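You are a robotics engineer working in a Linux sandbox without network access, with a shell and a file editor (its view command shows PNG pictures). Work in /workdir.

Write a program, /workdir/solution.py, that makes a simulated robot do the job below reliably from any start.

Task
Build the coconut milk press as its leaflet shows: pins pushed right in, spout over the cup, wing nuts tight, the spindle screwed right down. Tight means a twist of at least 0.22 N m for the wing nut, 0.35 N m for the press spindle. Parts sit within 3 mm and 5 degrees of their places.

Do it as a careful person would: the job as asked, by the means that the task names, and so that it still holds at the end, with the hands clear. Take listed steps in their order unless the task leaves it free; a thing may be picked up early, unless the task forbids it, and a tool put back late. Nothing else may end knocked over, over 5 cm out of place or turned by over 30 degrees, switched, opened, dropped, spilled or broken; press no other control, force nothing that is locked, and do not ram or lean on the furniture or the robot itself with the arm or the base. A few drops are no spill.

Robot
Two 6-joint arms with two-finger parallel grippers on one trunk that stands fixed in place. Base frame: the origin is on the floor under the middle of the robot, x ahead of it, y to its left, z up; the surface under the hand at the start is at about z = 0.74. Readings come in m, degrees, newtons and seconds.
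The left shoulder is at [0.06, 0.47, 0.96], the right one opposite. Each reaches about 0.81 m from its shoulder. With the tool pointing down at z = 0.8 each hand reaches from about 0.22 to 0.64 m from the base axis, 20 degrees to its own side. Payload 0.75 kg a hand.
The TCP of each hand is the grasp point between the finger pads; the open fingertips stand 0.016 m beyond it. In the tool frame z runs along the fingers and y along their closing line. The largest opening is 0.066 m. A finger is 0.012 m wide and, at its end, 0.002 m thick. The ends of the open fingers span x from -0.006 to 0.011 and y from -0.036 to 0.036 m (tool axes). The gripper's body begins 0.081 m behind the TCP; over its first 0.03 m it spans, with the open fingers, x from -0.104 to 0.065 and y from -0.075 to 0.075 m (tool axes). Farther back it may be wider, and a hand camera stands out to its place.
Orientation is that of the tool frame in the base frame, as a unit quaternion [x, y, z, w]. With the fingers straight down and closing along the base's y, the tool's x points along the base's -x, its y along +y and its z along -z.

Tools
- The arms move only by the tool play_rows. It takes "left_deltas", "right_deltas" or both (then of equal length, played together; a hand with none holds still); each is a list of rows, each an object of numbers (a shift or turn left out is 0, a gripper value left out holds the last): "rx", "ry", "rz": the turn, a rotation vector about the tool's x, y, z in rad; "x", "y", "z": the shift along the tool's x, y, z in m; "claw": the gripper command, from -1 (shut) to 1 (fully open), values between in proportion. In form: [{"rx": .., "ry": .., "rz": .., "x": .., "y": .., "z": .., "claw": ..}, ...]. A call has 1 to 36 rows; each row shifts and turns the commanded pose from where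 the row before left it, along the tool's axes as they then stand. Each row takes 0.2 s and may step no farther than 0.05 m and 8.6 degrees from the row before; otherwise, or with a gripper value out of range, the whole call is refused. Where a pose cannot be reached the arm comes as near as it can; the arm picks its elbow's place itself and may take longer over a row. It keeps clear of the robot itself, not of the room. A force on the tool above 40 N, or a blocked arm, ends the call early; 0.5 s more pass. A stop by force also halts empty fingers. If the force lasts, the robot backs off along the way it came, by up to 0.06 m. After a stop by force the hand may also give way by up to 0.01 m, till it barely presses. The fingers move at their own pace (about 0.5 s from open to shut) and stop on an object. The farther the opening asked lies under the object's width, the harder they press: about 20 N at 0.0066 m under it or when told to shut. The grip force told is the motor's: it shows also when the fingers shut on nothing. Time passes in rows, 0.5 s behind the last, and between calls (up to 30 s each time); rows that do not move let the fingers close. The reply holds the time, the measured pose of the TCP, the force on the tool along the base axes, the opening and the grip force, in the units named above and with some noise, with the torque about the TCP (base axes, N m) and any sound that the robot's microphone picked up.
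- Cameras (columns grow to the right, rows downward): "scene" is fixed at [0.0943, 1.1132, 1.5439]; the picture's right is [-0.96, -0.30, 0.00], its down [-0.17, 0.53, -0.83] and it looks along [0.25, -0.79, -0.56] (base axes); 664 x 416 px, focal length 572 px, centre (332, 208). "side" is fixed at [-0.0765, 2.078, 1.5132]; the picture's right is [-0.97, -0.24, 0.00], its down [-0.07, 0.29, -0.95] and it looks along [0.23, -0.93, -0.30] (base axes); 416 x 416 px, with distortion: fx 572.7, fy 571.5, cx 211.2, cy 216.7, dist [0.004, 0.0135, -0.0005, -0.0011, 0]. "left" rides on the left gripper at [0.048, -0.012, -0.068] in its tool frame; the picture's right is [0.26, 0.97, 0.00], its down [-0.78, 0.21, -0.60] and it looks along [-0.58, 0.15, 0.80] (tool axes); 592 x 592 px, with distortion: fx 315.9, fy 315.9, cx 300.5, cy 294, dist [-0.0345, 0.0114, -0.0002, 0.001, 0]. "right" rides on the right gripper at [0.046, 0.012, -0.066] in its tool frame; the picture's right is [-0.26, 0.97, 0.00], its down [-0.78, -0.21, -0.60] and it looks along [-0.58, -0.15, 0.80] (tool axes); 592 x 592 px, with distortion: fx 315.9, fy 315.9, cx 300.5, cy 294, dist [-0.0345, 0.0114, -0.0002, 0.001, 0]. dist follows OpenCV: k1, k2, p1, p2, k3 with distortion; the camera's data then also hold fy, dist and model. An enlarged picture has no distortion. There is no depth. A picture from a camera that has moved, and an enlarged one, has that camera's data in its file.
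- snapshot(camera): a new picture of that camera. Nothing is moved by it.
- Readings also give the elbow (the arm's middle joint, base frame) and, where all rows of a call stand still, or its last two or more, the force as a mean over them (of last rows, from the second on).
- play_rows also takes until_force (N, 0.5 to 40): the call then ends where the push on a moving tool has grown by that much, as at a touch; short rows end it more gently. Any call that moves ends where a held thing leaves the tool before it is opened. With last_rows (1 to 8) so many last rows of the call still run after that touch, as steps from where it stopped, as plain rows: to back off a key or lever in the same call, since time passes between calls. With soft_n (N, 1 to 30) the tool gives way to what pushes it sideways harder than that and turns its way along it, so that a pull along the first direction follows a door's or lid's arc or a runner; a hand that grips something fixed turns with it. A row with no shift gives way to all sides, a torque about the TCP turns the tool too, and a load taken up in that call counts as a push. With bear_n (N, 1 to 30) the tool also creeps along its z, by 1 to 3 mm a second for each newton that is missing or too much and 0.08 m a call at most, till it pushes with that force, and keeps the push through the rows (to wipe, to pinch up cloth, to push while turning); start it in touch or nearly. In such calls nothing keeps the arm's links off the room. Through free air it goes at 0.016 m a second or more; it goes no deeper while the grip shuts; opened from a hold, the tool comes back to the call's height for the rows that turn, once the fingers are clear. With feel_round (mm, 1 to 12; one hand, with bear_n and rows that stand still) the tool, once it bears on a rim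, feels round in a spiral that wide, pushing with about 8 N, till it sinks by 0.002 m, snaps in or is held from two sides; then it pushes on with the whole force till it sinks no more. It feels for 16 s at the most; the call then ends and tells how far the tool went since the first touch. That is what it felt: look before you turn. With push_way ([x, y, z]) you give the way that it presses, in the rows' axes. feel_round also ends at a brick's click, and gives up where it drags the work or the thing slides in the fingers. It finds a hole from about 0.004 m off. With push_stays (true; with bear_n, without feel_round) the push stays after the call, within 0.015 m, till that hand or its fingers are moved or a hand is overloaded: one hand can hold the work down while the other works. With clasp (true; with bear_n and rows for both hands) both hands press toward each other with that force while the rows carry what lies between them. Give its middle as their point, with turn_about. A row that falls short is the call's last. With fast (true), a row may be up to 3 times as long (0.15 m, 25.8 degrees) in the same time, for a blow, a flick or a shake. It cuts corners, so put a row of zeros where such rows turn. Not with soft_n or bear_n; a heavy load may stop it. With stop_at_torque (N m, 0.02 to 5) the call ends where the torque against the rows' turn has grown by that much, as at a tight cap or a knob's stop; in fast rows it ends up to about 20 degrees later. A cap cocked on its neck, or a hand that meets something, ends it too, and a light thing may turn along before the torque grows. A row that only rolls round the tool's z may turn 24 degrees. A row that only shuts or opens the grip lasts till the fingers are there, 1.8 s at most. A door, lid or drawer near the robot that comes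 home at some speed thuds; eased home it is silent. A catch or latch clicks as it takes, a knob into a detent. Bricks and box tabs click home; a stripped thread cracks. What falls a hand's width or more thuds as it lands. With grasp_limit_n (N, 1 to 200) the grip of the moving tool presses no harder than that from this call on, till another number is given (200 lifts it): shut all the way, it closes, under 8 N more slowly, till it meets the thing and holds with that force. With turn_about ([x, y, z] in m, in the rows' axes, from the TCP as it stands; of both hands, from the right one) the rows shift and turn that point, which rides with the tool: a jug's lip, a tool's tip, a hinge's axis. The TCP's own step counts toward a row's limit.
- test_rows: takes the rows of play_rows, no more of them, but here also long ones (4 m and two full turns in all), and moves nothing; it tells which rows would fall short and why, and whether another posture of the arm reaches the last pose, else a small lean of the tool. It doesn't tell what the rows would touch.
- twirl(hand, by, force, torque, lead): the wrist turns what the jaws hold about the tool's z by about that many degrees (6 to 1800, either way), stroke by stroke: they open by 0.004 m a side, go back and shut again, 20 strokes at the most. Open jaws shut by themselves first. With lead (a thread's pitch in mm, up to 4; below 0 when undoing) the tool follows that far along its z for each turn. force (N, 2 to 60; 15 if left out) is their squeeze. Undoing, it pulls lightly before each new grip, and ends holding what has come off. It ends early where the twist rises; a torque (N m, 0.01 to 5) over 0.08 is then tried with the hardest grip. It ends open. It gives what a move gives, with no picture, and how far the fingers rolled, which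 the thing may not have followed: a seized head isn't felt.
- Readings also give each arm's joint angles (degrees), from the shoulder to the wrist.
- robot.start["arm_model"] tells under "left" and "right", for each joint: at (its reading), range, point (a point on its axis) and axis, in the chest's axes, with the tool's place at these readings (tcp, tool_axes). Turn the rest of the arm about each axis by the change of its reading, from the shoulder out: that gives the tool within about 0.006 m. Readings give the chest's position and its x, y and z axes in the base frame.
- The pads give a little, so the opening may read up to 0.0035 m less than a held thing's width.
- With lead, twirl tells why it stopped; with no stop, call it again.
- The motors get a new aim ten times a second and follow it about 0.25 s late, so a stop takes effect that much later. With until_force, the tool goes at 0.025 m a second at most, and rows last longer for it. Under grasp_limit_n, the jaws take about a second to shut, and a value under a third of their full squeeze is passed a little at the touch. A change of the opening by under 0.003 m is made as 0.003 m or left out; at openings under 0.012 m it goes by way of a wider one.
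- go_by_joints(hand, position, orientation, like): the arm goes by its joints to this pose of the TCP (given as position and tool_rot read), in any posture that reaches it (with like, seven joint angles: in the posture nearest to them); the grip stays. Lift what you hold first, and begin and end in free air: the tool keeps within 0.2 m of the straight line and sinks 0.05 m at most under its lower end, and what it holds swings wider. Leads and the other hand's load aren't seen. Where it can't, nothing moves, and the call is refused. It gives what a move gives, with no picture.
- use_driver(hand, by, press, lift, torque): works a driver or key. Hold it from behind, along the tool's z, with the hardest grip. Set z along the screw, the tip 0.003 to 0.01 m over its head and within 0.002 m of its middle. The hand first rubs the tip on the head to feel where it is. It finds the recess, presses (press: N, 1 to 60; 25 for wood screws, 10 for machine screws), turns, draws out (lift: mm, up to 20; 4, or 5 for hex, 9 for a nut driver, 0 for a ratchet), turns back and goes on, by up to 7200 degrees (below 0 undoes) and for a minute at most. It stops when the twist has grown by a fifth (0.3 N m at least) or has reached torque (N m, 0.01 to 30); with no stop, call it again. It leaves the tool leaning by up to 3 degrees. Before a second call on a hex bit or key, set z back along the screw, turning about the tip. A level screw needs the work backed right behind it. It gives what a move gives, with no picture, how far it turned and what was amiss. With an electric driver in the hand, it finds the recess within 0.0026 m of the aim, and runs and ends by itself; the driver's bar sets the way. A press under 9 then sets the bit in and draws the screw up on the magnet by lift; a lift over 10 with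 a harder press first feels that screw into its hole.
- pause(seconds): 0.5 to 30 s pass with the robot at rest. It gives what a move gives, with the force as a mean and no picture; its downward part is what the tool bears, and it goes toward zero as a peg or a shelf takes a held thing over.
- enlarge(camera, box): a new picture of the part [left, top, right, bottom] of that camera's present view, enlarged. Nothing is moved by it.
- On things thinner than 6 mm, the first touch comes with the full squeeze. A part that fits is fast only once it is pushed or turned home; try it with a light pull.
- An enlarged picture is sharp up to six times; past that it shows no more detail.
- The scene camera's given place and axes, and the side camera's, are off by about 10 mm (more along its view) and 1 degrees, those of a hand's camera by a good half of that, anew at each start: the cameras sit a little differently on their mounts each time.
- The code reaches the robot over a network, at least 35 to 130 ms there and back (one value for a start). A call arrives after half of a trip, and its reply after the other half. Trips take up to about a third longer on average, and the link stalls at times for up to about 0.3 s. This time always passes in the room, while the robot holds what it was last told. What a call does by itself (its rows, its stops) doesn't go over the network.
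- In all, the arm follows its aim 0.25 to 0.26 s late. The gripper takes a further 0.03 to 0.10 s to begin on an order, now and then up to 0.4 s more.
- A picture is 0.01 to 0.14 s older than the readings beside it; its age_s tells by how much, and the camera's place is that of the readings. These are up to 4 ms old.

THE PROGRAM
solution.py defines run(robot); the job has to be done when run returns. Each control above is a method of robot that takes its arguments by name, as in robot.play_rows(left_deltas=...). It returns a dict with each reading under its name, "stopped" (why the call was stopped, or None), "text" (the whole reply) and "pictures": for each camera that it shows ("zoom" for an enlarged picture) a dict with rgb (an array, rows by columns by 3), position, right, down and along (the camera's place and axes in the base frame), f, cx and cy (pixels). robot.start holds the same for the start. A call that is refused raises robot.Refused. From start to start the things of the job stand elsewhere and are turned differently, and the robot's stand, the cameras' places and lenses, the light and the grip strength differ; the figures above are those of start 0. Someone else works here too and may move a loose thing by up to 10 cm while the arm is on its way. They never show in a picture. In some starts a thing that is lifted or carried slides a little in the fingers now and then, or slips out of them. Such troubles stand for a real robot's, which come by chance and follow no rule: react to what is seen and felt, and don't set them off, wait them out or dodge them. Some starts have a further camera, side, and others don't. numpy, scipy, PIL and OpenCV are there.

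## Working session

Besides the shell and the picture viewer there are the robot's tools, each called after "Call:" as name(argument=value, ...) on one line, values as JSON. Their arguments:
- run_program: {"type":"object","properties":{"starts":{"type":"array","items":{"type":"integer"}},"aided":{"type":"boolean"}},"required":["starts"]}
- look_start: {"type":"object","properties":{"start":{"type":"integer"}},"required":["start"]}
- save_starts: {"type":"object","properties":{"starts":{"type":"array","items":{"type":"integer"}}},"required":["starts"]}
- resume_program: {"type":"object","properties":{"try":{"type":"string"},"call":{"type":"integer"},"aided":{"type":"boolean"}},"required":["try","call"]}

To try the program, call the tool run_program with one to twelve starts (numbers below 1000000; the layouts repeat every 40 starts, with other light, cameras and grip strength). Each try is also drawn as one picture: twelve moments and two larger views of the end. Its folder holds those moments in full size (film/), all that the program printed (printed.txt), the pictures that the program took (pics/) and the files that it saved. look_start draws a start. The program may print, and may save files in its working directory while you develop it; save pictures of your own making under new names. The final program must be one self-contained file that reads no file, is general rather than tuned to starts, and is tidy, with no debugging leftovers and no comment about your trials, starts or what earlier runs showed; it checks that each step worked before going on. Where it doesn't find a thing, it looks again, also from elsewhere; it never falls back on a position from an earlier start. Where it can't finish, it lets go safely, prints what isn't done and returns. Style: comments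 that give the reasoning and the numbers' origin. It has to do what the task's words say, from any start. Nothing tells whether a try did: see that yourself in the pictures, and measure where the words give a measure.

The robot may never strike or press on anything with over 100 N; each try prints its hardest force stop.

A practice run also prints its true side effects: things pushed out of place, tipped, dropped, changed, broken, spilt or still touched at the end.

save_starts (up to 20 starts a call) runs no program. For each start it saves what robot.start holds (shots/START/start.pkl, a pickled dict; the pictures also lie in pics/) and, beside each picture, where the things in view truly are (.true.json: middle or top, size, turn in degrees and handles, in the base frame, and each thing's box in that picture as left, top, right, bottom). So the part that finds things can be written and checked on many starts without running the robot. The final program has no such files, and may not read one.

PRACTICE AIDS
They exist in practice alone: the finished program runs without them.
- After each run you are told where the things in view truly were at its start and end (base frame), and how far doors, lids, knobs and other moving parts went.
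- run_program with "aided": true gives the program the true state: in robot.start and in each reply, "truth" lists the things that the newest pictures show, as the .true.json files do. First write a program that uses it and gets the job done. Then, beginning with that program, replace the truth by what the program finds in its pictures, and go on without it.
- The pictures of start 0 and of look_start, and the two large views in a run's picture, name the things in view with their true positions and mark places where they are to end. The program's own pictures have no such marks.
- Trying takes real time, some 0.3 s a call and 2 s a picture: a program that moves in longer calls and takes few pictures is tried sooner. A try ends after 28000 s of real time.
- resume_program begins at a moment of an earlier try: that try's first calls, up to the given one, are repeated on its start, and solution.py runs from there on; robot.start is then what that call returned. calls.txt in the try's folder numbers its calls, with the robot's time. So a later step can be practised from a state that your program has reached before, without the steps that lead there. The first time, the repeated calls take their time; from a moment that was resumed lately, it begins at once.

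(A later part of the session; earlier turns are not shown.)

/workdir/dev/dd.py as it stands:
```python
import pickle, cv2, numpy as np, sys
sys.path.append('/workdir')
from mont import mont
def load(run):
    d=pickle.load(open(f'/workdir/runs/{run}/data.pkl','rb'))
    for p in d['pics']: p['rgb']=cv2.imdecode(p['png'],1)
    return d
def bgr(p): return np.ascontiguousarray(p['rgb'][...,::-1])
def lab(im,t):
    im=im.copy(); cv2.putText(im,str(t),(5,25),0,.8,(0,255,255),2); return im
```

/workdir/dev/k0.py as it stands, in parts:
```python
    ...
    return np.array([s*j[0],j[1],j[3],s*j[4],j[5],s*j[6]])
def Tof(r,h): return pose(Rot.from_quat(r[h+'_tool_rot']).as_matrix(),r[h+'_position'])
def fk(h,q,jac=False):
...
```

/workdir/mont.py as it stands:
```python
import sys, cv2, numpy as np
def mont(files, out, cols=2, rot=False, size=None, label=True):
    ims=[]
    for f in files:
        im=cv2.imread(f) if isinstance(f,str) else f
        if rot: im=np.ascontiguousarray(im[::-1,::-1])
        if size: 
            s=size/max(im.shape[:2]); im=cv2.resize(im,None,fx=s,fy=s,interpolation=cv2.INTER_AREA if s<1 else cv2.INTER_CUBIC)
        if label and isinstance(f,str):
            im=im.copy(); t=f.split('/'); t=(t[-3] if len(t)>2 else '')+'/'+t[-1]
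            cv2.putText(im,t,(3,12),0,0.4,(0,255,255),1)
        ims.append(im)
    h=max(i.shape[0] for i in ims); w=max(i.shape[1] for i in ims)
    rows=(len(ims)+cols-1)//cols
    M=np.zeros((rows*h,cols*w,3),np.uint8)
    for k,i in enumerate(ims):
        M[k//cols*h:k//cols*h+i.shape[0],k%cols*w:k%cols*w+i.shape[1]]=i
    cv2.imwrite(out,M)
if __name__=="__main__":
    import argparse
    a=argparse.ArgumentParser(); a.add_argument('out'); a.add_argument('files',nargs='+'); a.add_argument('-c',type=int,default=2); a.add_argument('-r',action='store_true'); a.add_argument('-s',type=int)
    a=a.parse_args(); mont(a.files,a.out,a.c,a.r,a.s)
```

View /workdir/v/h1.png

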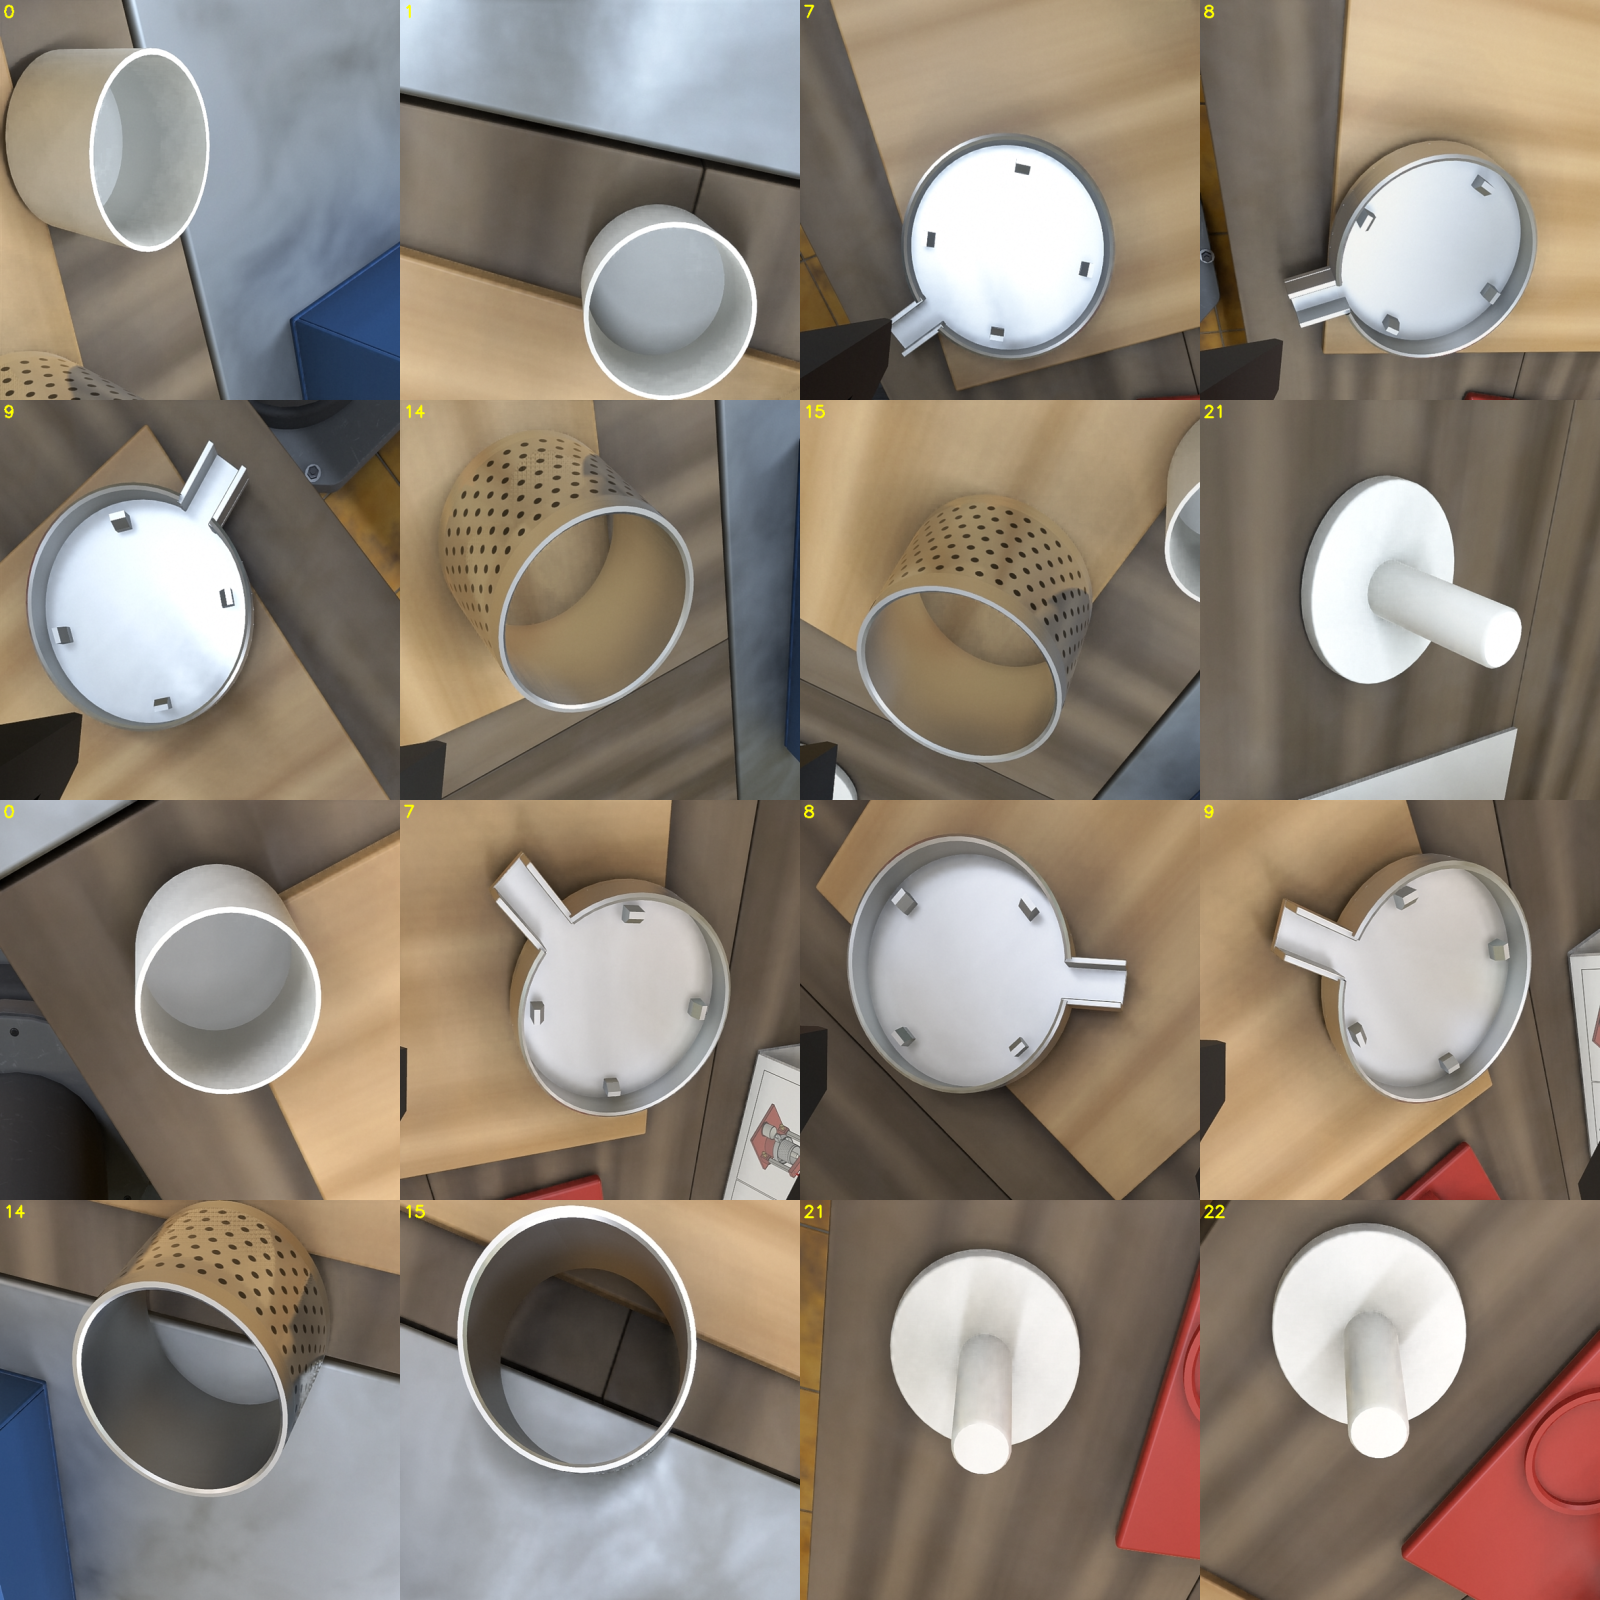

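```bash
cd /workdir/dev; python3 -c "
from dd import *
ims=[]
for run in ('006_start4','006_start10'):
    d=load(run); ims.append([lab(bgr(p),i) for i,p in enumerate(d['pics'])])
mont([ims[0][i] for i in (23,24,30,31,37,38,44,51)]+[ims[1][i] for i in (29,35,43,45,47,49,56,57)],'../v/h2.png',cols=4,size=440)
g=lambda im:(255*(im/255.)**.55).astype(np.uint8)
mont([g(ims[1][i]) for i in (63,64,65,66,67,69,70,72)],'../v/h3.png',cols=4,size=440)
"
```

```text
(no output)
```

View /workdir/v/h2.png

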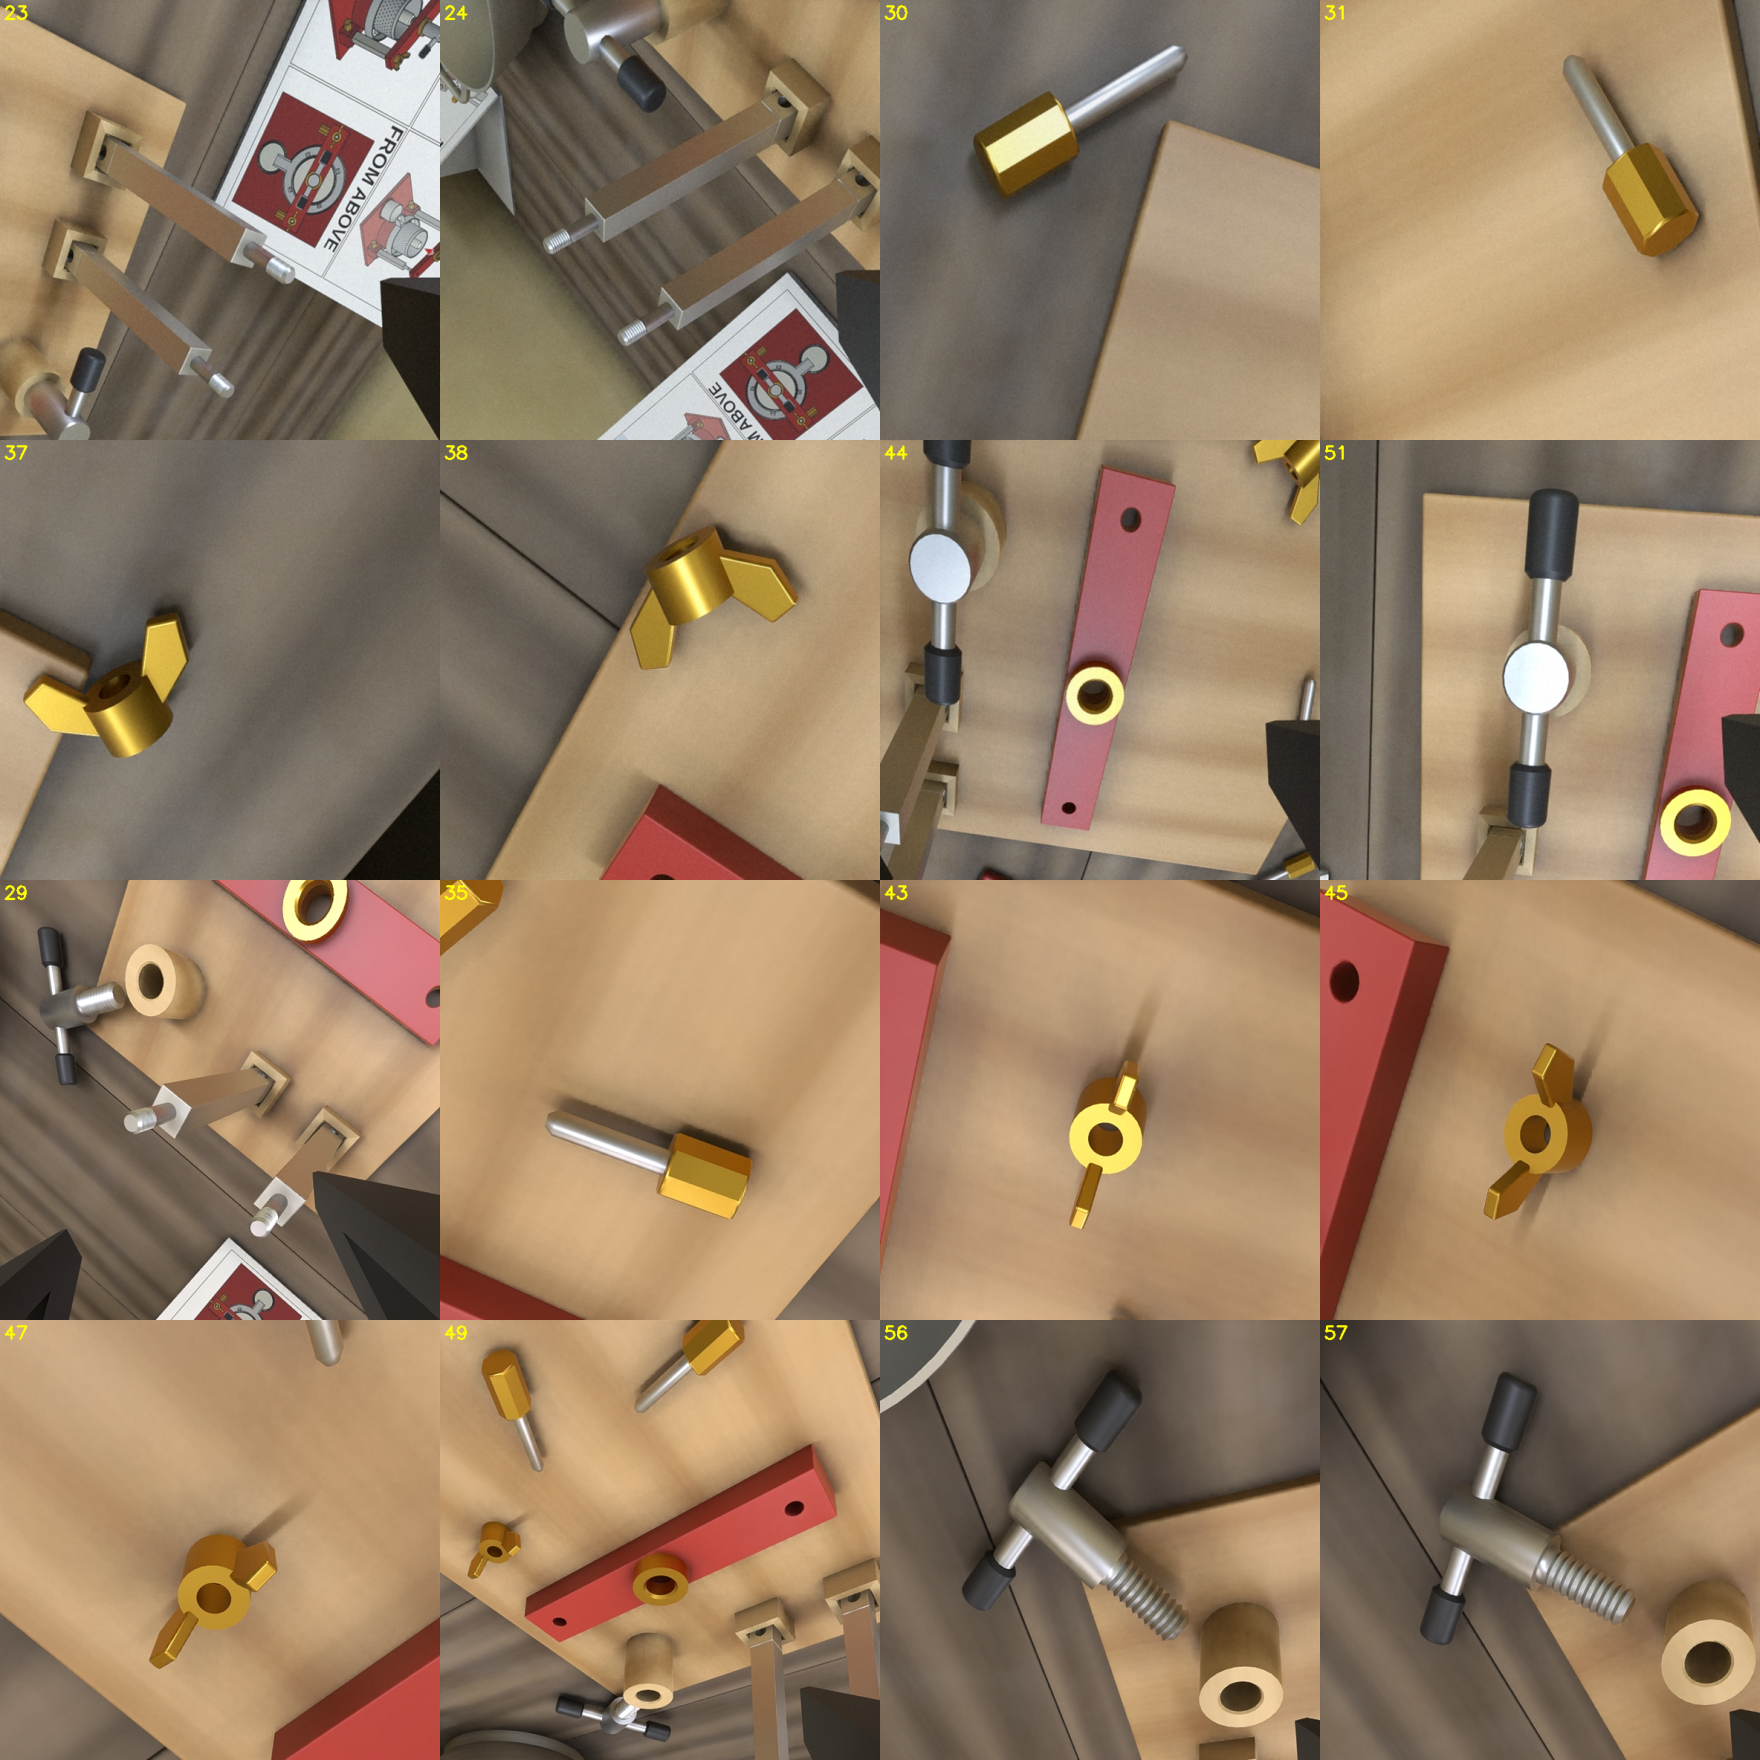

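View /workdir/v/h3.png

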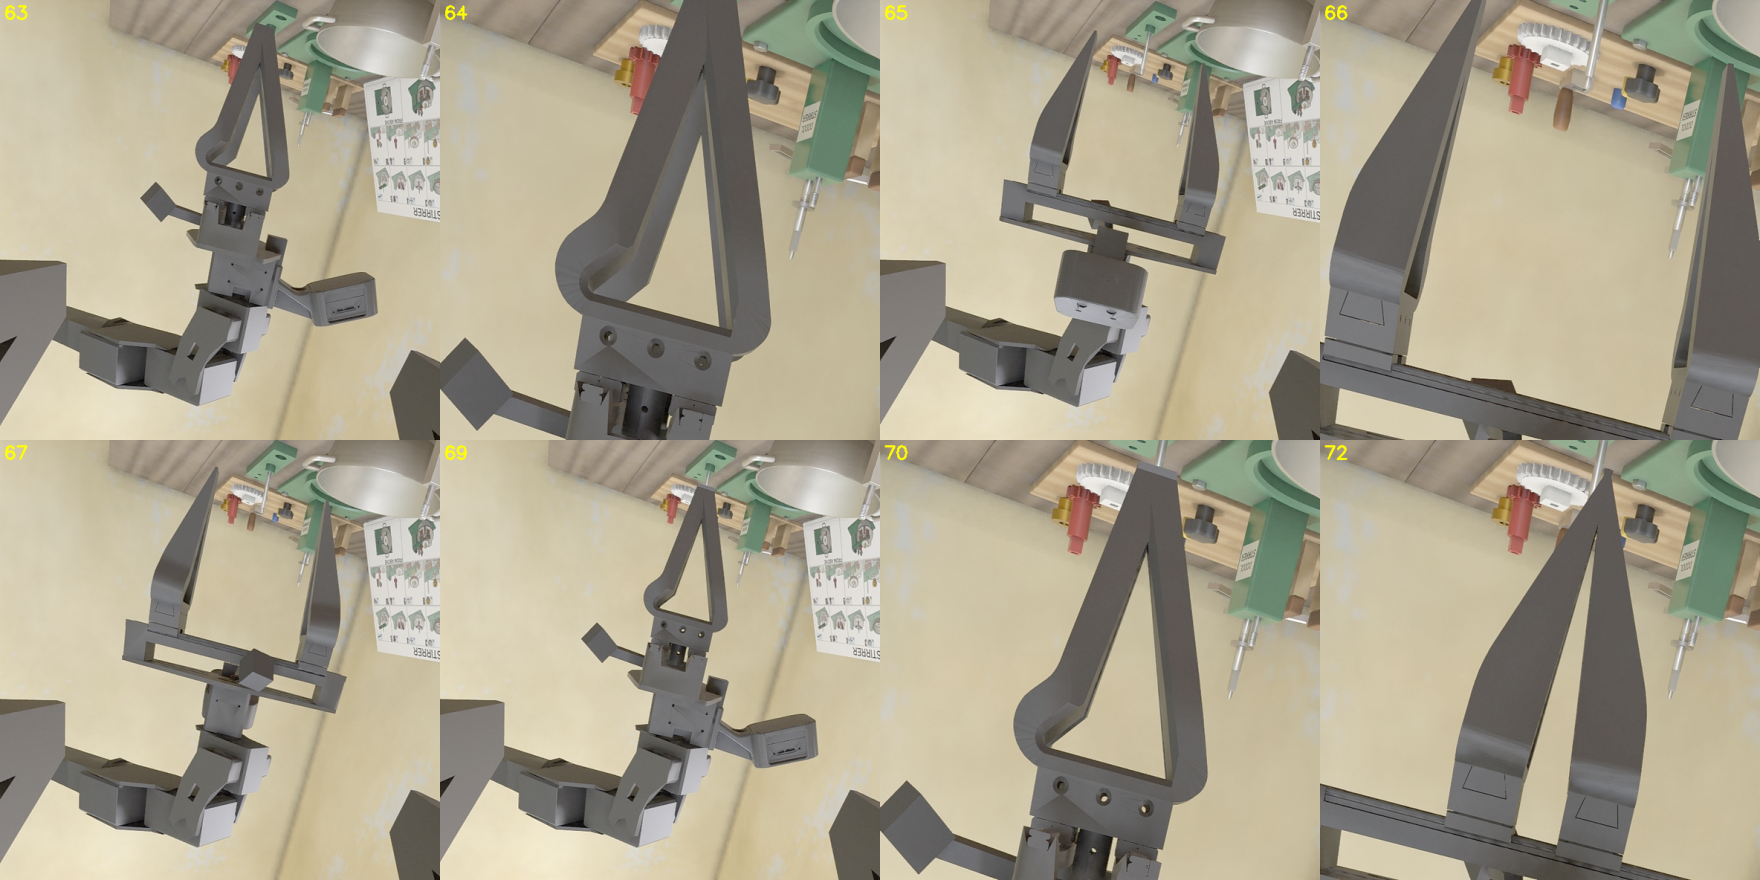

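```bash
mkdir -p /workdir/src && cd /workdir/src && cat > 00_head.py <<'EOF'
"""Build the coconut milk press with two soft-jointed arms and their hand cameras."""
import itertools
import time

import cv2
import numpy as np
from scipy.spatial import ConvexHull

DEG = np.pi / 180
MM = 1e-3
X, Y, Z = np.eye(3)
HANDS = ("left", "right")


# ---------------------------------------------------------------- geometry
# A pose is a 4 x 4 matrix. A small change of a pose is six numbers: a shift and a rotation
# vector, both along the axes of the frame that the pose is given in.

norm = np.linalg.norm


def unit(v):
    v = np.asarray(v, float)
    return v / np.maximum(norm(v, axis=-1, keepdims=True), 1e-12)


def cross(a, b):
    """Cross product along the last axis; several times quicker than numpy's on small arrays."""
    a, b = np.asarray(a, float), np.asarray(b, float)
    return a[..., [1, 2, 0]] * b[..., [2, 0, 1]] - a[..., [2, 0, 1]] * b[..., [1, 2, 0]]


def rot(v):
    """Matrix of a rotation vector."""
    return cv2.Rodrigues(np.array(v, float))[0]


def rotvec(R):
    """Rotation vector of a matrix."""
    v = np.array([R[2, 1] - R[1, 2], R[0, 2] - R[2, 0], R[1, 0] - R[0, 1]]) / 2
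    s, c = norm(v), (np.trace(R[:3, :3]) - 1) / 2
    if c < -0.99:
        return cv2.Rodrigues(np.array(R[:3, :3]))[0].ravel()
    return v * (np.arctan2(s, c) / s) if s > 1e-12 else v


def pose(R=None, p=(0, 0, 0)):
    T = np.eye(4)
    if R is not None:
        T[:3, :3] = R
    T[:3, 3] = p
    return T


def shift(x=0.0, y=0.0, z=0.0):
    return pose(None, (x, y, z))


def turn(axis, angle):
    return pose(rot(np.asarray(axis, float) * angle))


def inv(T):
    return pose(T[:3, :3].T, -T[:3, :3].T @ T[:3, 3])


def carry(T, points):
    """Points taken out of the frame T."""
    return np.asarray(points, float) @ T[:3, :3].T + T[:3, 3]


def moved(T, by):
    return pose(T[:3, :3], T[:3, 3] + by)


def nudged(T, change, about=None):
    """T after a small change whose rotation is about a point (T's origin if none is given)."""
    about = T[:3, 3] if about is None else about
    R = rot(change[3:])
    return pose(R @ T[:3, :3], about + R @ (T[:3, 3] - about) + change[:3])


def change(A, B, point=(0, 0, 0)):
    """The small change that takes A to B, told at a point of the moving body."""
    return np.r_[carry(B, point) - carry(A, point), rotvec(B[:3, :3] @ A[:3, :3].T)]


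def between(A, B, t):
    return nudged(A, change(A, B) * t)


def angle(a, b):
    return float(np.arctan2(norm(cross(a, b)), np.dot(a, b)))


def swing(a, b):
    """The shortest rotation that takes direction a to direction b."""
    return rot(unit(cross(a, b)) * angle(a, b))


def heading(v):
    return float(np.arctan2(v[1], v[0]))


def wrap(a, period=2 * np.pi):
    return (a + period / 2) % period - period / 2


def level(a):
    """The level unit vector with this heading."""
    return np.array([np.cos(a), np.sin(a), 0.0])


def frame(z, y, p=(0, 0, 0)):
    """The pose with this z axis whose y axis lies as near as it can to the given one."""
    z = unit(z)
    x = unit(cross(y, z))
    return pose(np.column_stack([x, cross(z, x), z]), p)


def spread(shift_mm, turn_deg):
    """Covariance of a pose from standard deviations, one for all axes or one for each."""
    return np.diag(np.r_[np.ones(3) * shift_mm * MM, np.ones(3) * turn_deg * DEG] ** 2)


def turned(cov, R):
    """A pose covariance taken out of the axes R."""
    M = np.kron(np.eye(2), R[:3, :3])
    return M @ cov @ M.T
EOF
cat > 10_shape.py <<'EOF'


# ---------------------------------------------------------------- shapes

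class Shape:
    """A rigid thing, built in mm from convex blocks and round pieces (which may be bored).

    The solids tell what hides what and what would collide. The samples are points on the edges
    that a camera can see; one with a radius stands for the outline of a round piece or a rounded
    edge, which lies that far beside the sample, square to the line of sight.
    """

    def __init__(self, step=3.0):
        self.step = step
        self.blocks, self.rounds, self.samples, self.corners, self.paint = [], [], [], [], []

    def line(self, a, b, F=np.eye(4), radius=0.0, blur=0.0):
        """A straight edge. blur (mm) is how loosely the picture's edge is tied to it."""
        a, b = carry(F, a), carry(F, b)
        n = max(1, round(norm(b - a) / self.step))
        for t in (np.arange(n) + 0.5) / n:
            self.samples.append([*(a + (b - a) * t), *unit(b - a), radius, blur])

    def outline(self, a, b, radius, F=np.eye(4), blur=0.0):
        for side in (1, -1):
            self.line(a, b, F, side * radius, blur)

    def circle(self, r, z, F=np.eye(4), blur=0.0, arc=(0, 360)):
        span = (arc[1] - arc[0]) * DEG
        n = max(8, round(r * span / self.step))
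        for a in arc[0] * DEG + (np.arange(n) + 0.5) / n * span:
            self.samples.append([*carry(F, r * level(a) + z * Z), *(F[:3, :3] @ level(a + np.pi / 2)), 0, blur])

    def loop(self, polygon, z, F=np.eye(4), blur=0.0):
        for a, b in zip(polygon, np.roll(polygon, -1, 0)):
            self.line([*a, z], [*b, z], F, blur=blur)

    def hull(self, points, F=np.eye(4)):
        """A convex solid that has no edges of its own."""
        points = carry(F, points)
        self.blocks.append(np.unique(ConvexHull(points).equations.round(7), axis=0))
        self.corners += list(points)

    def prism(self, polygon, z0, z1, F=np.eye(4), edges="tbs", blur=0.0):
        """edges names those that show: top, bottom, sides."""
        self.hull([[*p, z] for p in polygon for z in (z0, z1)], F)
        for letter, z in (("b", z0), ("t", z1)):
            if letter in edges:
                self.loop(polygon, z, F, blur)
        if "s" in edges:
            for p in polygon:
                self.line([*p, z0], [*p, z1], F, blur=blur)

    def round(self, r, z0, z1, F=np.eye(4), bore=0.0, edges="tbs", blur=0.0):
        """edges: top, bottom, sides, and T, B for the bore's top and bottom."""
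        self.rounds.append([*carry(F, z0 * Z), *F[:3, 2], z1 - z0, r, bore])
        self.corners += [carry(F, r * level(a) + z * Z) for a in np.arange(16) * np.pi / 8 for z in (z0, z1)]
        for letter, radius, z in (("t", r, z1), ("b", r, z0), ("T", bore, z1), ("B", bore, z0)):
            if letter in edges:
                self.circle(radius, z, F, blur)
        if "s" in edges:
            self.outline(z0 * Z, z1 * Z, r, F, blur)

    def finish(self):
        """Pack everything into arrays, in metres."""
        s = np.array(self.samples).reshape(-1, 8)
        self.points, self.tangents, self.radii, self.blur = s[:, :3] * MM, s[:, 3:6], s[:, 6] * MM, s[:, 7] * MM
        faces = max([len(b) for b in self.blocks], default=1)
        self.planes = np.array([np.resize(b, (faces, 4)) for b in self.blocks]).reshape(-1, faces, 4) * [1, 1, 1, MM]
        self.tubes = np.array(self.rounds).reshape(-1, 9) * [MM, MM, MM, 1, 1, 1, MM, MM, MM]
        self.corners = np.array(self.corners) * MM
        self.middle = (self.corners.min(0) + self.corners.max(0)) / 2
        self.size = norm(self.corners - self.middle, axis=1).max()
        return self

    def gap(self, points):
        """Distance of points from the solids, below zero inside; too small rather than too big."""
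        best = np.full(len(points), np.inf)
        for planes in self.planes:
            best = np.minimum(best, (planes[:, :3] @ points.T + planes[:, 3:]).max(0))
        for t in self.tubes:
            d = points - t[:3]
            z = d @ t[3:6]
            r = np.sqrt(np.maximum(np.einsum("ij,ij->i", d, d) - z * z, 0))
            across = np.maximum(r - t[7], t[8] - r) if t[8] else r - t[7]
            best = np.minimum(best, np.maximum(across, np.maximum(-z, z - t[6])))
        return best

    def hides(self, eye, points, grow=-0.15 * MM):
        """Which points are hidden from the eye. The solids are shrunk a little by default, so
        that they don't hide their own edges."""
        rays = points - eye
        hidden = np.zeros(len(points), bool)
        with np.errstate(all="ignore"):
            if len(self.planes):
                start = (self.planes[..., :3] @ eye + self.planes[..., 3] - grow)[..., None]
                rate = self.planes[..., :3] @ rays.T
                t = -start / rate
                enter = np.where(rate < 0, t, 0).max(1)
                leave = np.where(rate >= 0, t, 1).min(1)
                hidden |= (np.minimum(leave, 1) > np.maximum(enter, 0)).any(0)
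            if len(self.tubes):
                d, axis = eye - self.tubes[:, :3], self.tubes[:, 3:6]
                length, r, bore = self.tubes[:, 6:].T[..., None]
                z, rate = (d * axis).sum(1, keepdims=True), axis @ rays.T
                a = (rays * rays).sum(1) - rate ** 2
                b = d @ rays.T - z * rate
                c = (d * d).sum(1, keepdims=True) - z * z
                t0, t1 = (-grow - z) / rate, (length + grow - z) / rate
                half = np.sqrt(b * b - a * (c - (r + grow) ** 2))
                enter = np.maximum(np.maximum(np.minimum(t0, t1), (-b - half) / a), 0)
                leave = np.minimum(np.minimum(np.maximum(t0, t1), (-b + half) / a), 1)
                half = np.sqrt(b * b - a * (c - (bore - grow) ** 2))
                through = (bore > 0) & ((-b - half) / a <= enter) & ((-b + half) / a >= leave)
                hidden |= ((leave > enter) & ~through).any(0)
        return hidden

    def edges_from(self, eye):
        """The samples as seen from the eye, and which of them the shape itself leaves in view."""
        sight = eye - self.points
        sight -= self.tangents * (sight * self.tangents).sum(1, keepdims=True)
        far = np.maximum(norm(sight, axis=1, keepdims=True), 1e-6)
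        r = self.radii[:, None]
        k = np.clip(r / far, -1, 1)
        points = self.points + r * (np.sqrt(1 - k * k) * cross(self.tangents, sight) + k * sight) / far
        return points, ~self.hides(eye, points)


def rectangle(x0, x1, y0, y1):
    return np.array([[x0, y0], [x1, y0], [x1, y1], [x0, y1]], float)


def square(half):
    return rectangle(-half, half, -half, half)


ALONG_X = turn(Y, np.pi / 2)     # frames whose z runs along the part's x or y
ALONG_Y = turn(X, -np.pi / 2)
EOF
cat > 20_fit.py <<'EOF'


# ---------------------------------------------------------------- fitting shapes to pictures

class View:
    """An undistorted picture with the camera's pose C, and the things that stand in its way."""

    BINS = 8  # edge directions told apart in the coarse search

    def __init__(self, picture, C):
        self.rgb, self.C = picture["rgb"], C
        self.f, self.centre = picture["f"], np.array([picture["cx"], picture["cy"]]) - 0.5
        self.limit = np.array(self.rgb.shape[1::-1]) - 1
        self.blinds = []  # (shape, pose, margin)
        self.cache = {}

    @property
    def eye(self):
        return self.C[:3, 3]

    def project(self, points):
        p = (points - self.eye) @ self.C[:3, :3]
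        depth = np.maximum(p[..., 2:], 1e-3)
        return self.centre + self.f * p[..., :2] / depth, depth[..., 0]

    def rays(self, uv):
        uv = np.asarray(uv, float)
        return np.concatenate([(uv - self.centre) / self.f, np.ones_like(uv[..., :1])], -1) @ self.C[:3, :3].T

    def on_level(self, uv, z):
        """Where the lines of sight through these pixels meet the height z."""
        rays = self.rays(uv)
        return self.eye + rays * ((z - self.eye[2]) / np.minimum(rays[..., 2:], -1e-3))

    def sees(self, points, border=3, blinds=()):
        uv, _ = self.project(points)
        seen = ((uv > border) & (uv < self.limit - border)).all(1)
        for shape, T, margin in itertools.chain(self.blinds, blinds):
            back = inv(T)
            seen[seen] = ~shape.hides(carry(back, self.eye), carry(back, points[seen]), margin)
        return seen

    def gradients(self, level=0):
        """Colour gradients of the picture halved so many times, and the size of their noise."""
        if level not in self.cache:
            image = self.rgb.astype(np.float32)
            for _ in range(level):
                image = cv2.pyrDown(image)
            image = cv2.GaussianBlur(image, (0, 0), 0.6 if level else 0.9)
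            gx, gy = (cv2.Sobel(image, cv2.CV_32F, *d, scale=1 / 8) for d in ((1, 0), (0, 1)))
            noise = np.median(norm(gx[::5, ::5], axis=2))
            self.cache[level] = gx, gy, max(float(noise), 0.4)
        return self.cache[level]

    def responses(self, level):
        """For each edge direction a map, 0 to 1, of how clearly such an edge lies near a pixel."""
        if ("responses", level) not in self.cache:
            gx, gy, noise = self.gradients(level)
            xx, xy, yy = (np.einsum("ijk,ijk->ij", a, b) for a, b in ((gx, gx), (gx, gy), (gy, gy)))
            power = np.sqrt((xx - yy) ** 2 + 4 * xy ** 2) + 1e-6
            strength = np.sqrt(power)
            # Dividing by the surroundings' strength thins wide edges and mutes busy textures.
            clear = power / (power + (2.5 * noise + 1) ** 2 + 0.7 * cv2.blur(strength, (7, 7)) ** 2)
            c, s = (xx - yy) / power, 2 * xy / power
            maps = []
            for a in np.arange(self.BINS) * 2 * np.pi / self.BINS:
                agree = np.maximum(c * np.float32(np.cos(a)) + s * np.float32(np.sin(a)), 0)
                m = cv2.dilate(clear * agree * agree, cv2.getStructuringElement(cv2.MORPH_CROSS, (3, 3)))
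                m[[0, -1]] = m[:, [0, -1]] = 0.25  # outside the picture nothing is known
                maps.append(m)
            self.cache["responses", level] = np.array(maps)
        return self.cache["responses", level]

    def edges_across(self, uv, normals, reach, level=0):
        """Up to four edges that cross each search line: offsets (full-size pixels) and clearness."""
        gx, gy, noise = self.gradients(level)
        scale = 2 ** level
        steps = np.arange(-int(reach / scale) - 2, int(reach / scale) + 3, dtype=np.float32)
        grid = (uv[:, None] / scale + steps[:, None] * normals[:, None]).astype(np.float32)
        nx, ny = normals.T.astype(np.float32)[..., None, None]
        across = along = 0
        for side in (-1.5, 0, 1.5):
            at = grid + np.float32(side) * np.concatenate([-ny, nx], 2)
            a, b = (cv2.remap(g, at, None, cv2.INTER_LINEAR) for g in (gx, gy))
            across, along = across + (a * nx + b * ny) / 3, along + (b * nx - a * ny) / 3
        g, slant = norm(across, axis=2), norm(along, axis=2)[:, 1:-1]
        before, here, after = g[:, :-2], g[:, 1:-1], g[:, 2:]
        peak = (here > before) & (here >= after) & (slant < 0.5 * here)
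        clear = peak * here ** 2 / (here ** 2 + (3 * noise + 0.6) ** 2)
        offsets = steps[1:-1] + 0.5 * (after - before) / np.maximum(2 * here - before - after, 1e-6) * peak
        best = np.argsort(-clear, 1)[:, :4]
        return np.take_along_axis(offsets, best, 1) * scale, np.take_along_axis(clear, best, 1)


class Trace:
    """The edges of a shape at pose T as a view would show them."""

    def __init__(self, view, shape, T, blinds=(), most=500):
        points, seen = shape.edges_from(carry(inv(T), view.eye))
        points = carry(T, points)
        whole = max(seen.sum(), 1)
        seen[seen] = view.sees(points[seen], blinds=blinds)
        self.share = seen.sum() / whole
        index = np.flatnonzero(seen)
        if len(index) > most:
            index = index[np.linspace(0, len(index) - 1, most).astype(int)]
        uv, depth = view.project(points[index])
        along = view.project(points[index] + 1e-4 * shape.tangents[index] @ T[:3, :3].T)[0] - uv
        # An edge that points at the camera has no direction in the picture.
        keep = norm(along, axis=1) * depth / view.f > 0.2e-4
        self.index, self.uv, self.depth = index[keep], uv[keep], depth[keep]
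        self.points, self.normals = points[self.index], unit(along[keep] @ [[0, 1], [-1, 0]])
        self.blur = shape.blur[self.index] * view.f / self.depth
        # Pixels across the edge for each metre that the sample moves, then for each unit of pose.
        off_axis = ((self.uv - view.centre) * self.normals).sum(1) / view.f
        self.slope = np.column_stack([self.normals, -off_axis]) @ view.C[:3, :3].T * (view.f / self.depth)[:, None]
        self.J = np.hstack([self.slope, cross(self.points - carry(T, shape.middle), self.slope)])

    def __len__(self):
        return len(self.index)


class Fit:
    """A pose with its covariance (about the shape's middle), and how well the picture bears it
    out: score is the share of the expected edges that were found, share the part that was in view."""

    def __init__(self, T, cov, score=0.0, share=0.0, surprise=0.0):
        self.T, self.cov, self.score, self.share, self.surprise = T, cov, score, share, surprise

    @property
    def merit(self):
        return self.score - 0.004 * self.surprise


def assign(offsets, clear, expected, width):
    """Each sample's likeliest edge offset, and the chance that it has found its edge at all."""
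    w = clear * np.exp(-0.5 * ((offsets - expected[:, None]) / width[:, None]) ** 2)
    sharp = w ** 3 + 1e-30
    return (sharp * offsets).sum(1) / sharp.sum(1), w.max(1)


def refine(view, shape, T, prior, blinds=(), reach=6.0):
    """Pull the shape's edges onto the picture's, from T on, weighing them against the prior Fit."""
    firm = np.linalg.inv(prior.cov)
    reaches = [reach * 0.5 ** k for k in range(4) if reach * 0.5 ** k > 4] + [3.5, 2.5]
    for reach in reaches:
        trace = Trace(view, shape, T, blinds, 500 if reach < 3 else 250)
        if len(trace) < 12:
            return Fit(prior.T, prior.cov)
        offsets, clear = view.edges_across(trace.uv, trace.normals, reach + 2, int(reach > 9))
        away = change(prior.T, T, shape.middle)
        step = np.zeros(6)
        for width in (0.6 * reach, 0.45 * reach, 0.35 * reach):
            width = np.hypot(width, trace.blur)
            target, found = assign(offsets, clear, trace.J @ step, width)
            # Neighbouring samples share their errors, so they count as at most 60 of their own.
            weight = found / width ** 2 * min(1, 60 / len(trace))
            information = firm + trace.J.T @ (trace.J * weight[:, None])
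            step = np.linalg.solve(information, trace.J.T @ (weight * target) - firm @ away)
        T = nudged(T, step, carry(T, shape.middle))
    found = assign(offsets, clear, trace.J @ step, np.hypot(1.3, trace.blur))[1]
    away += step
    return Fit(T, np.linalg.inv(information), found.sum() / (len(trace) + 4), trace.share, away @ firm @ away)


def scan(view, shape, prior, blinds=(), tries=40, keep=3):
    """Coarse search: poses drawn from the prior are each slid over the picture.
    Gives the best few as (response, pose, pixels of the search grid)."""
    trace = Trace(view, shape, prior.T, blinds, 120)
    if len(trace) < 12:
        return []
    middle = carry(prior.T, shape.middle)
    arms = trace.points - middle
    basis = np.eye(6) * 1e-5
    moves = (view.project(trace.points + basis[:, None, :3] + cross(basis[:, None, 3:], arms))[0] - trace.uv) / 1e-5
    slide = moves.mean(1).T
    slide_cov = slide @ prior.cov @ slide.T
    gain = prior.cov @ slide.T @ np.linalg.inv(slide_cov)
    draws = np.random.default_rng(0).standard_normal((tries, 6)) @ np.linalg.cholesky(prior.cov).T * 1.2
    draws[0] = 0
    draws -= draws @ slide.T @ gain.T  # what is left once the slide is taken out
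    warps = np.einsum("kp,pnd->knd", draws, moves)
    width = 3 * np.sqrt(np.diag(slide_cov))
    level = int(np.clip(np.log2(max(np.sqrt((warps ** 2).mean()) / 2.5, width.max() / 24, 1)) + 0.5, 0, 3))
    scale = 2 ** level
    maps = view.responses(level)
    rows, columns = maps.shape[1:]
    bins = np.round(np.arctan2(*trace.normals.T[::-1]) / np.pi * view.BINS).astype(int) % view.BINS
    half = np.minimum(np.ceil(width / scale), 60).astype(int)
    pad = half + 2
    padded = np.pad(maps, ((0, 0), (2 * pad[1],) * 2, (2 * pad[0],) * 2), constant_values=0.25)
    windows = np.lib.stride_tricks.sliding_window_view(padded, tuple(2 * half[::-1] + 1), (1, 2))
    grid = np.stack(np.meshgrid(*(np.arange(-h, h + 1) for h in half)), -1) * scale
    far = np.einsum("ijd,de,ije->ij", grid, np.linalg.inv(slide_cov), grid)
    results = []
    for draw, warp in zip(draws, warps):
        at = np.clip(np.round((trace.uv + warp) / scale), -pad, [columns + pad[0], rows + pad[1]]).astype(int)
        at += 2 * pad - half
        response = windows[bins, at[:, 1], at[:, 0]].mean(0) - 0.004 * far
        best = np.unravel_index(response.argmax(), response.shape)
        results.append((response[best], draw + gain @ grid[best], warp + grid[best]))
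    results.sort(key=lambda r: -r[0])
    chosen = []
    for r in results:
        if len(chosen) < keep and all(np.abs(r[2] - c[2]).mean() > scale for c in chosen):
            chosen.append(r)
    return [(response, nudged(prior.T, step, middle), scale) for response, step, _ in chosen]


def locate(view, shape, priors, blinds=(), tries=40, keep=3):
    """The best fit of a shape in a view, starting from one or more prior Fits."""
    starts = [(*s, prior) for prior in priors for s in scan(view, shape, prior, blinds, tries, keep)]
    starts.sort(key=lambda s: -s[0])
    fits = [refine(view, shape, T, prior, blinds, 3.5 * scale + 1.5) for _, T, scale, prior in starts[:keep + len(priors) // 4]]
    return max(fits, key=lambda f: f.merit, default=Fit(priors[0].T, priors[0].cov))
EOF
cd ../dev; cat > meas.py <<'EOF'
# parametric measuring of shapes
import os; os.environ['OMP_NUM_THREADS']=os.environ['OPENBLAS_NUM_THREADS']='1'
for f in ('00_head','10_shape','20_fit'): exec(open(f'/workdir/src/{f}.py').read())
from dd import *
np.set_printoptions(precision=2,suppress=True,linewidth=200)
def Cof(p):
    R=np.array([p['right'],p['down'],p['along']]).T; u,_,v=np.linalg.svd(R); return pose(u@v,p['position'])
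def draw(view,shape,T,im=None,blinds=(),col=(0,255,0)):
    if im is None: im=np.ascontiguousarray(view.rgb[...,::-1])
    t=Trace(view,shape,T,blinds,5000)
    for u in t.uv: cv2.circle(im,tuple((u*16).round().astype(int)),12,col,-1,cv2.LINE_AA,4)
    return im
def bundle(build,P,free,items,reaches=(10,8,6,4,3,2.5,2.5),verbose=True):
    "items: list of [view,T]; refines P and poses"
    for reach in reaches:
        S=build(**P); dS=[]
        for k in free:
            S2=build(**{**P,k:P[k]+1e-3}); assert len(S2.points)==len(S.points),k; dS.append(S2)
        H=np.eye(len(free))*.05; g=np.zeros(len(free)); back=[]; sc=[]
        for it in items:
            v,T=it[:2]; t=Trace(v,S,T,most=3000)
            if len(t)<15: continue
            eye=carry(inv(T),v.eye); p0=S.edges_from(eye)[0][t.index]
            Jp=np.array([(((s.edges_from(eye)[0][t.index]-p0)@T[:3,:3].T)*t.slope).sum(1)/1e-3 for s in dS]).T
            o,c=v.edges_across(t.uv,t.normals,reach+2); w0=np.hypot(.45*reach,t.blur); tg,fd=assign(o,c,np.zeros(len(t)),w0); w=fd/w0**2
            A=t.J.T@(t.J*w[:,None])+np.linalg.inv(spread(5,2)); B=t.J.T@(Jp*w[:,None]); a=t.J.T@(w*tg)
            Ai=np.linalg.inv(A); H+=Jp.T@(Jp*w[:,None])-B.T@Ai@B; g+=Jp.T@(w*tg)-B.T@Ai@a; back.append((it,Ai,B,a)); sc.append(fd.mean())
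        d=np.linalg.solve(H,g)
        for k,x in zip(free,d): P[k]+=x
        for it,Ai,B,a in back: it[1]=nudged(it[1],Ai@(a-B@d),carry(it[1],S.middle))
    if verbose: print({k:round(float(P[k]),2) for k in free},'score %.2f'%np.mean(sc),len(sc))
    return P
EOF
cat > m_base.py <<'EOF'
from meas import *
def base(x0=-140,x1=56,w=102,h=10,rr=2,pr=46,ph=56,br=27,bz=48,bc=.8,sy=80,sa=15,sb=15,sh=40,ca=12,cb=15,ch=45,si=9,cx=-92,cr=31,ci=28,cz=14,hz=26,hr=3.5):
    s=Shape(3)
    s.prism(rectangle(x0+.7,x1-.7,-w+.7,w-.7),0.7,h-.7,edges='')
    R=rectangle(x0+rr,x1-rr,-w+rr,w-rr)
    for a,b in zip(R,np.roll(R,-1,0)):
        for z in (rr,h-rr): s.outline([*a,z],[*b,z],rr,blur=.2)
    s.round(pr,h,bz,edges='b',blur=.3); s.round(pr,bz,ph,bore=br,edges='tB'); s.outline(h*Z,ph*Z,pr); s.circle(br+bc,ph)
    s.round(cr,h,cz,shift(cx),bore=ci,edges='tT')
    for y in (sy,-sy):
        F=shift(0,y)
        s.prism(rectangle(-sa,sa,-sb,sb),h,sh,F); s.prism(rectangle(-ca,ca,-cb,cb),sh,ch,F,edges='ts'); s.loop(square(si),ch,F)
        s.circle(hr,-sa,shift(0,y,hz)@ALONG_X)
    return s.finish()
if __name__=='__main__':
    d=load('005_start23'); S=base(); T=pose(rot(Z*10*DEG),[.406,-.003,.74])@shift(.042)
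    ims=[]
    for i in (8,20,28,33,12,44):
        p=d['pics'][i]; v=View(p,Cof(p)); t=time.time()
        f=locate(v,S,[Fit(T,spread(14,2))]); f=refine(v,S,f.T,Fit(f.T,spread(10,3)),reach=10); print(i,f.score,time.time()-t)
        ims.append(draw(v,S,f.T))
    mont(ims,'../v/i1.png',cols=3)
EOF
python3 m_base.py
```

```text
8 0.3709921128636941 0.09638833999633789
20 0.42608097466171296 0.06402993202209473
28 0.41215658809742384 0.0599057674407959
33 0.41059241734157037 0.06010603904724121
12 0.4625601622618233 0.05825352668762207
44 0.4566889845725791 0.059737443923950195
```

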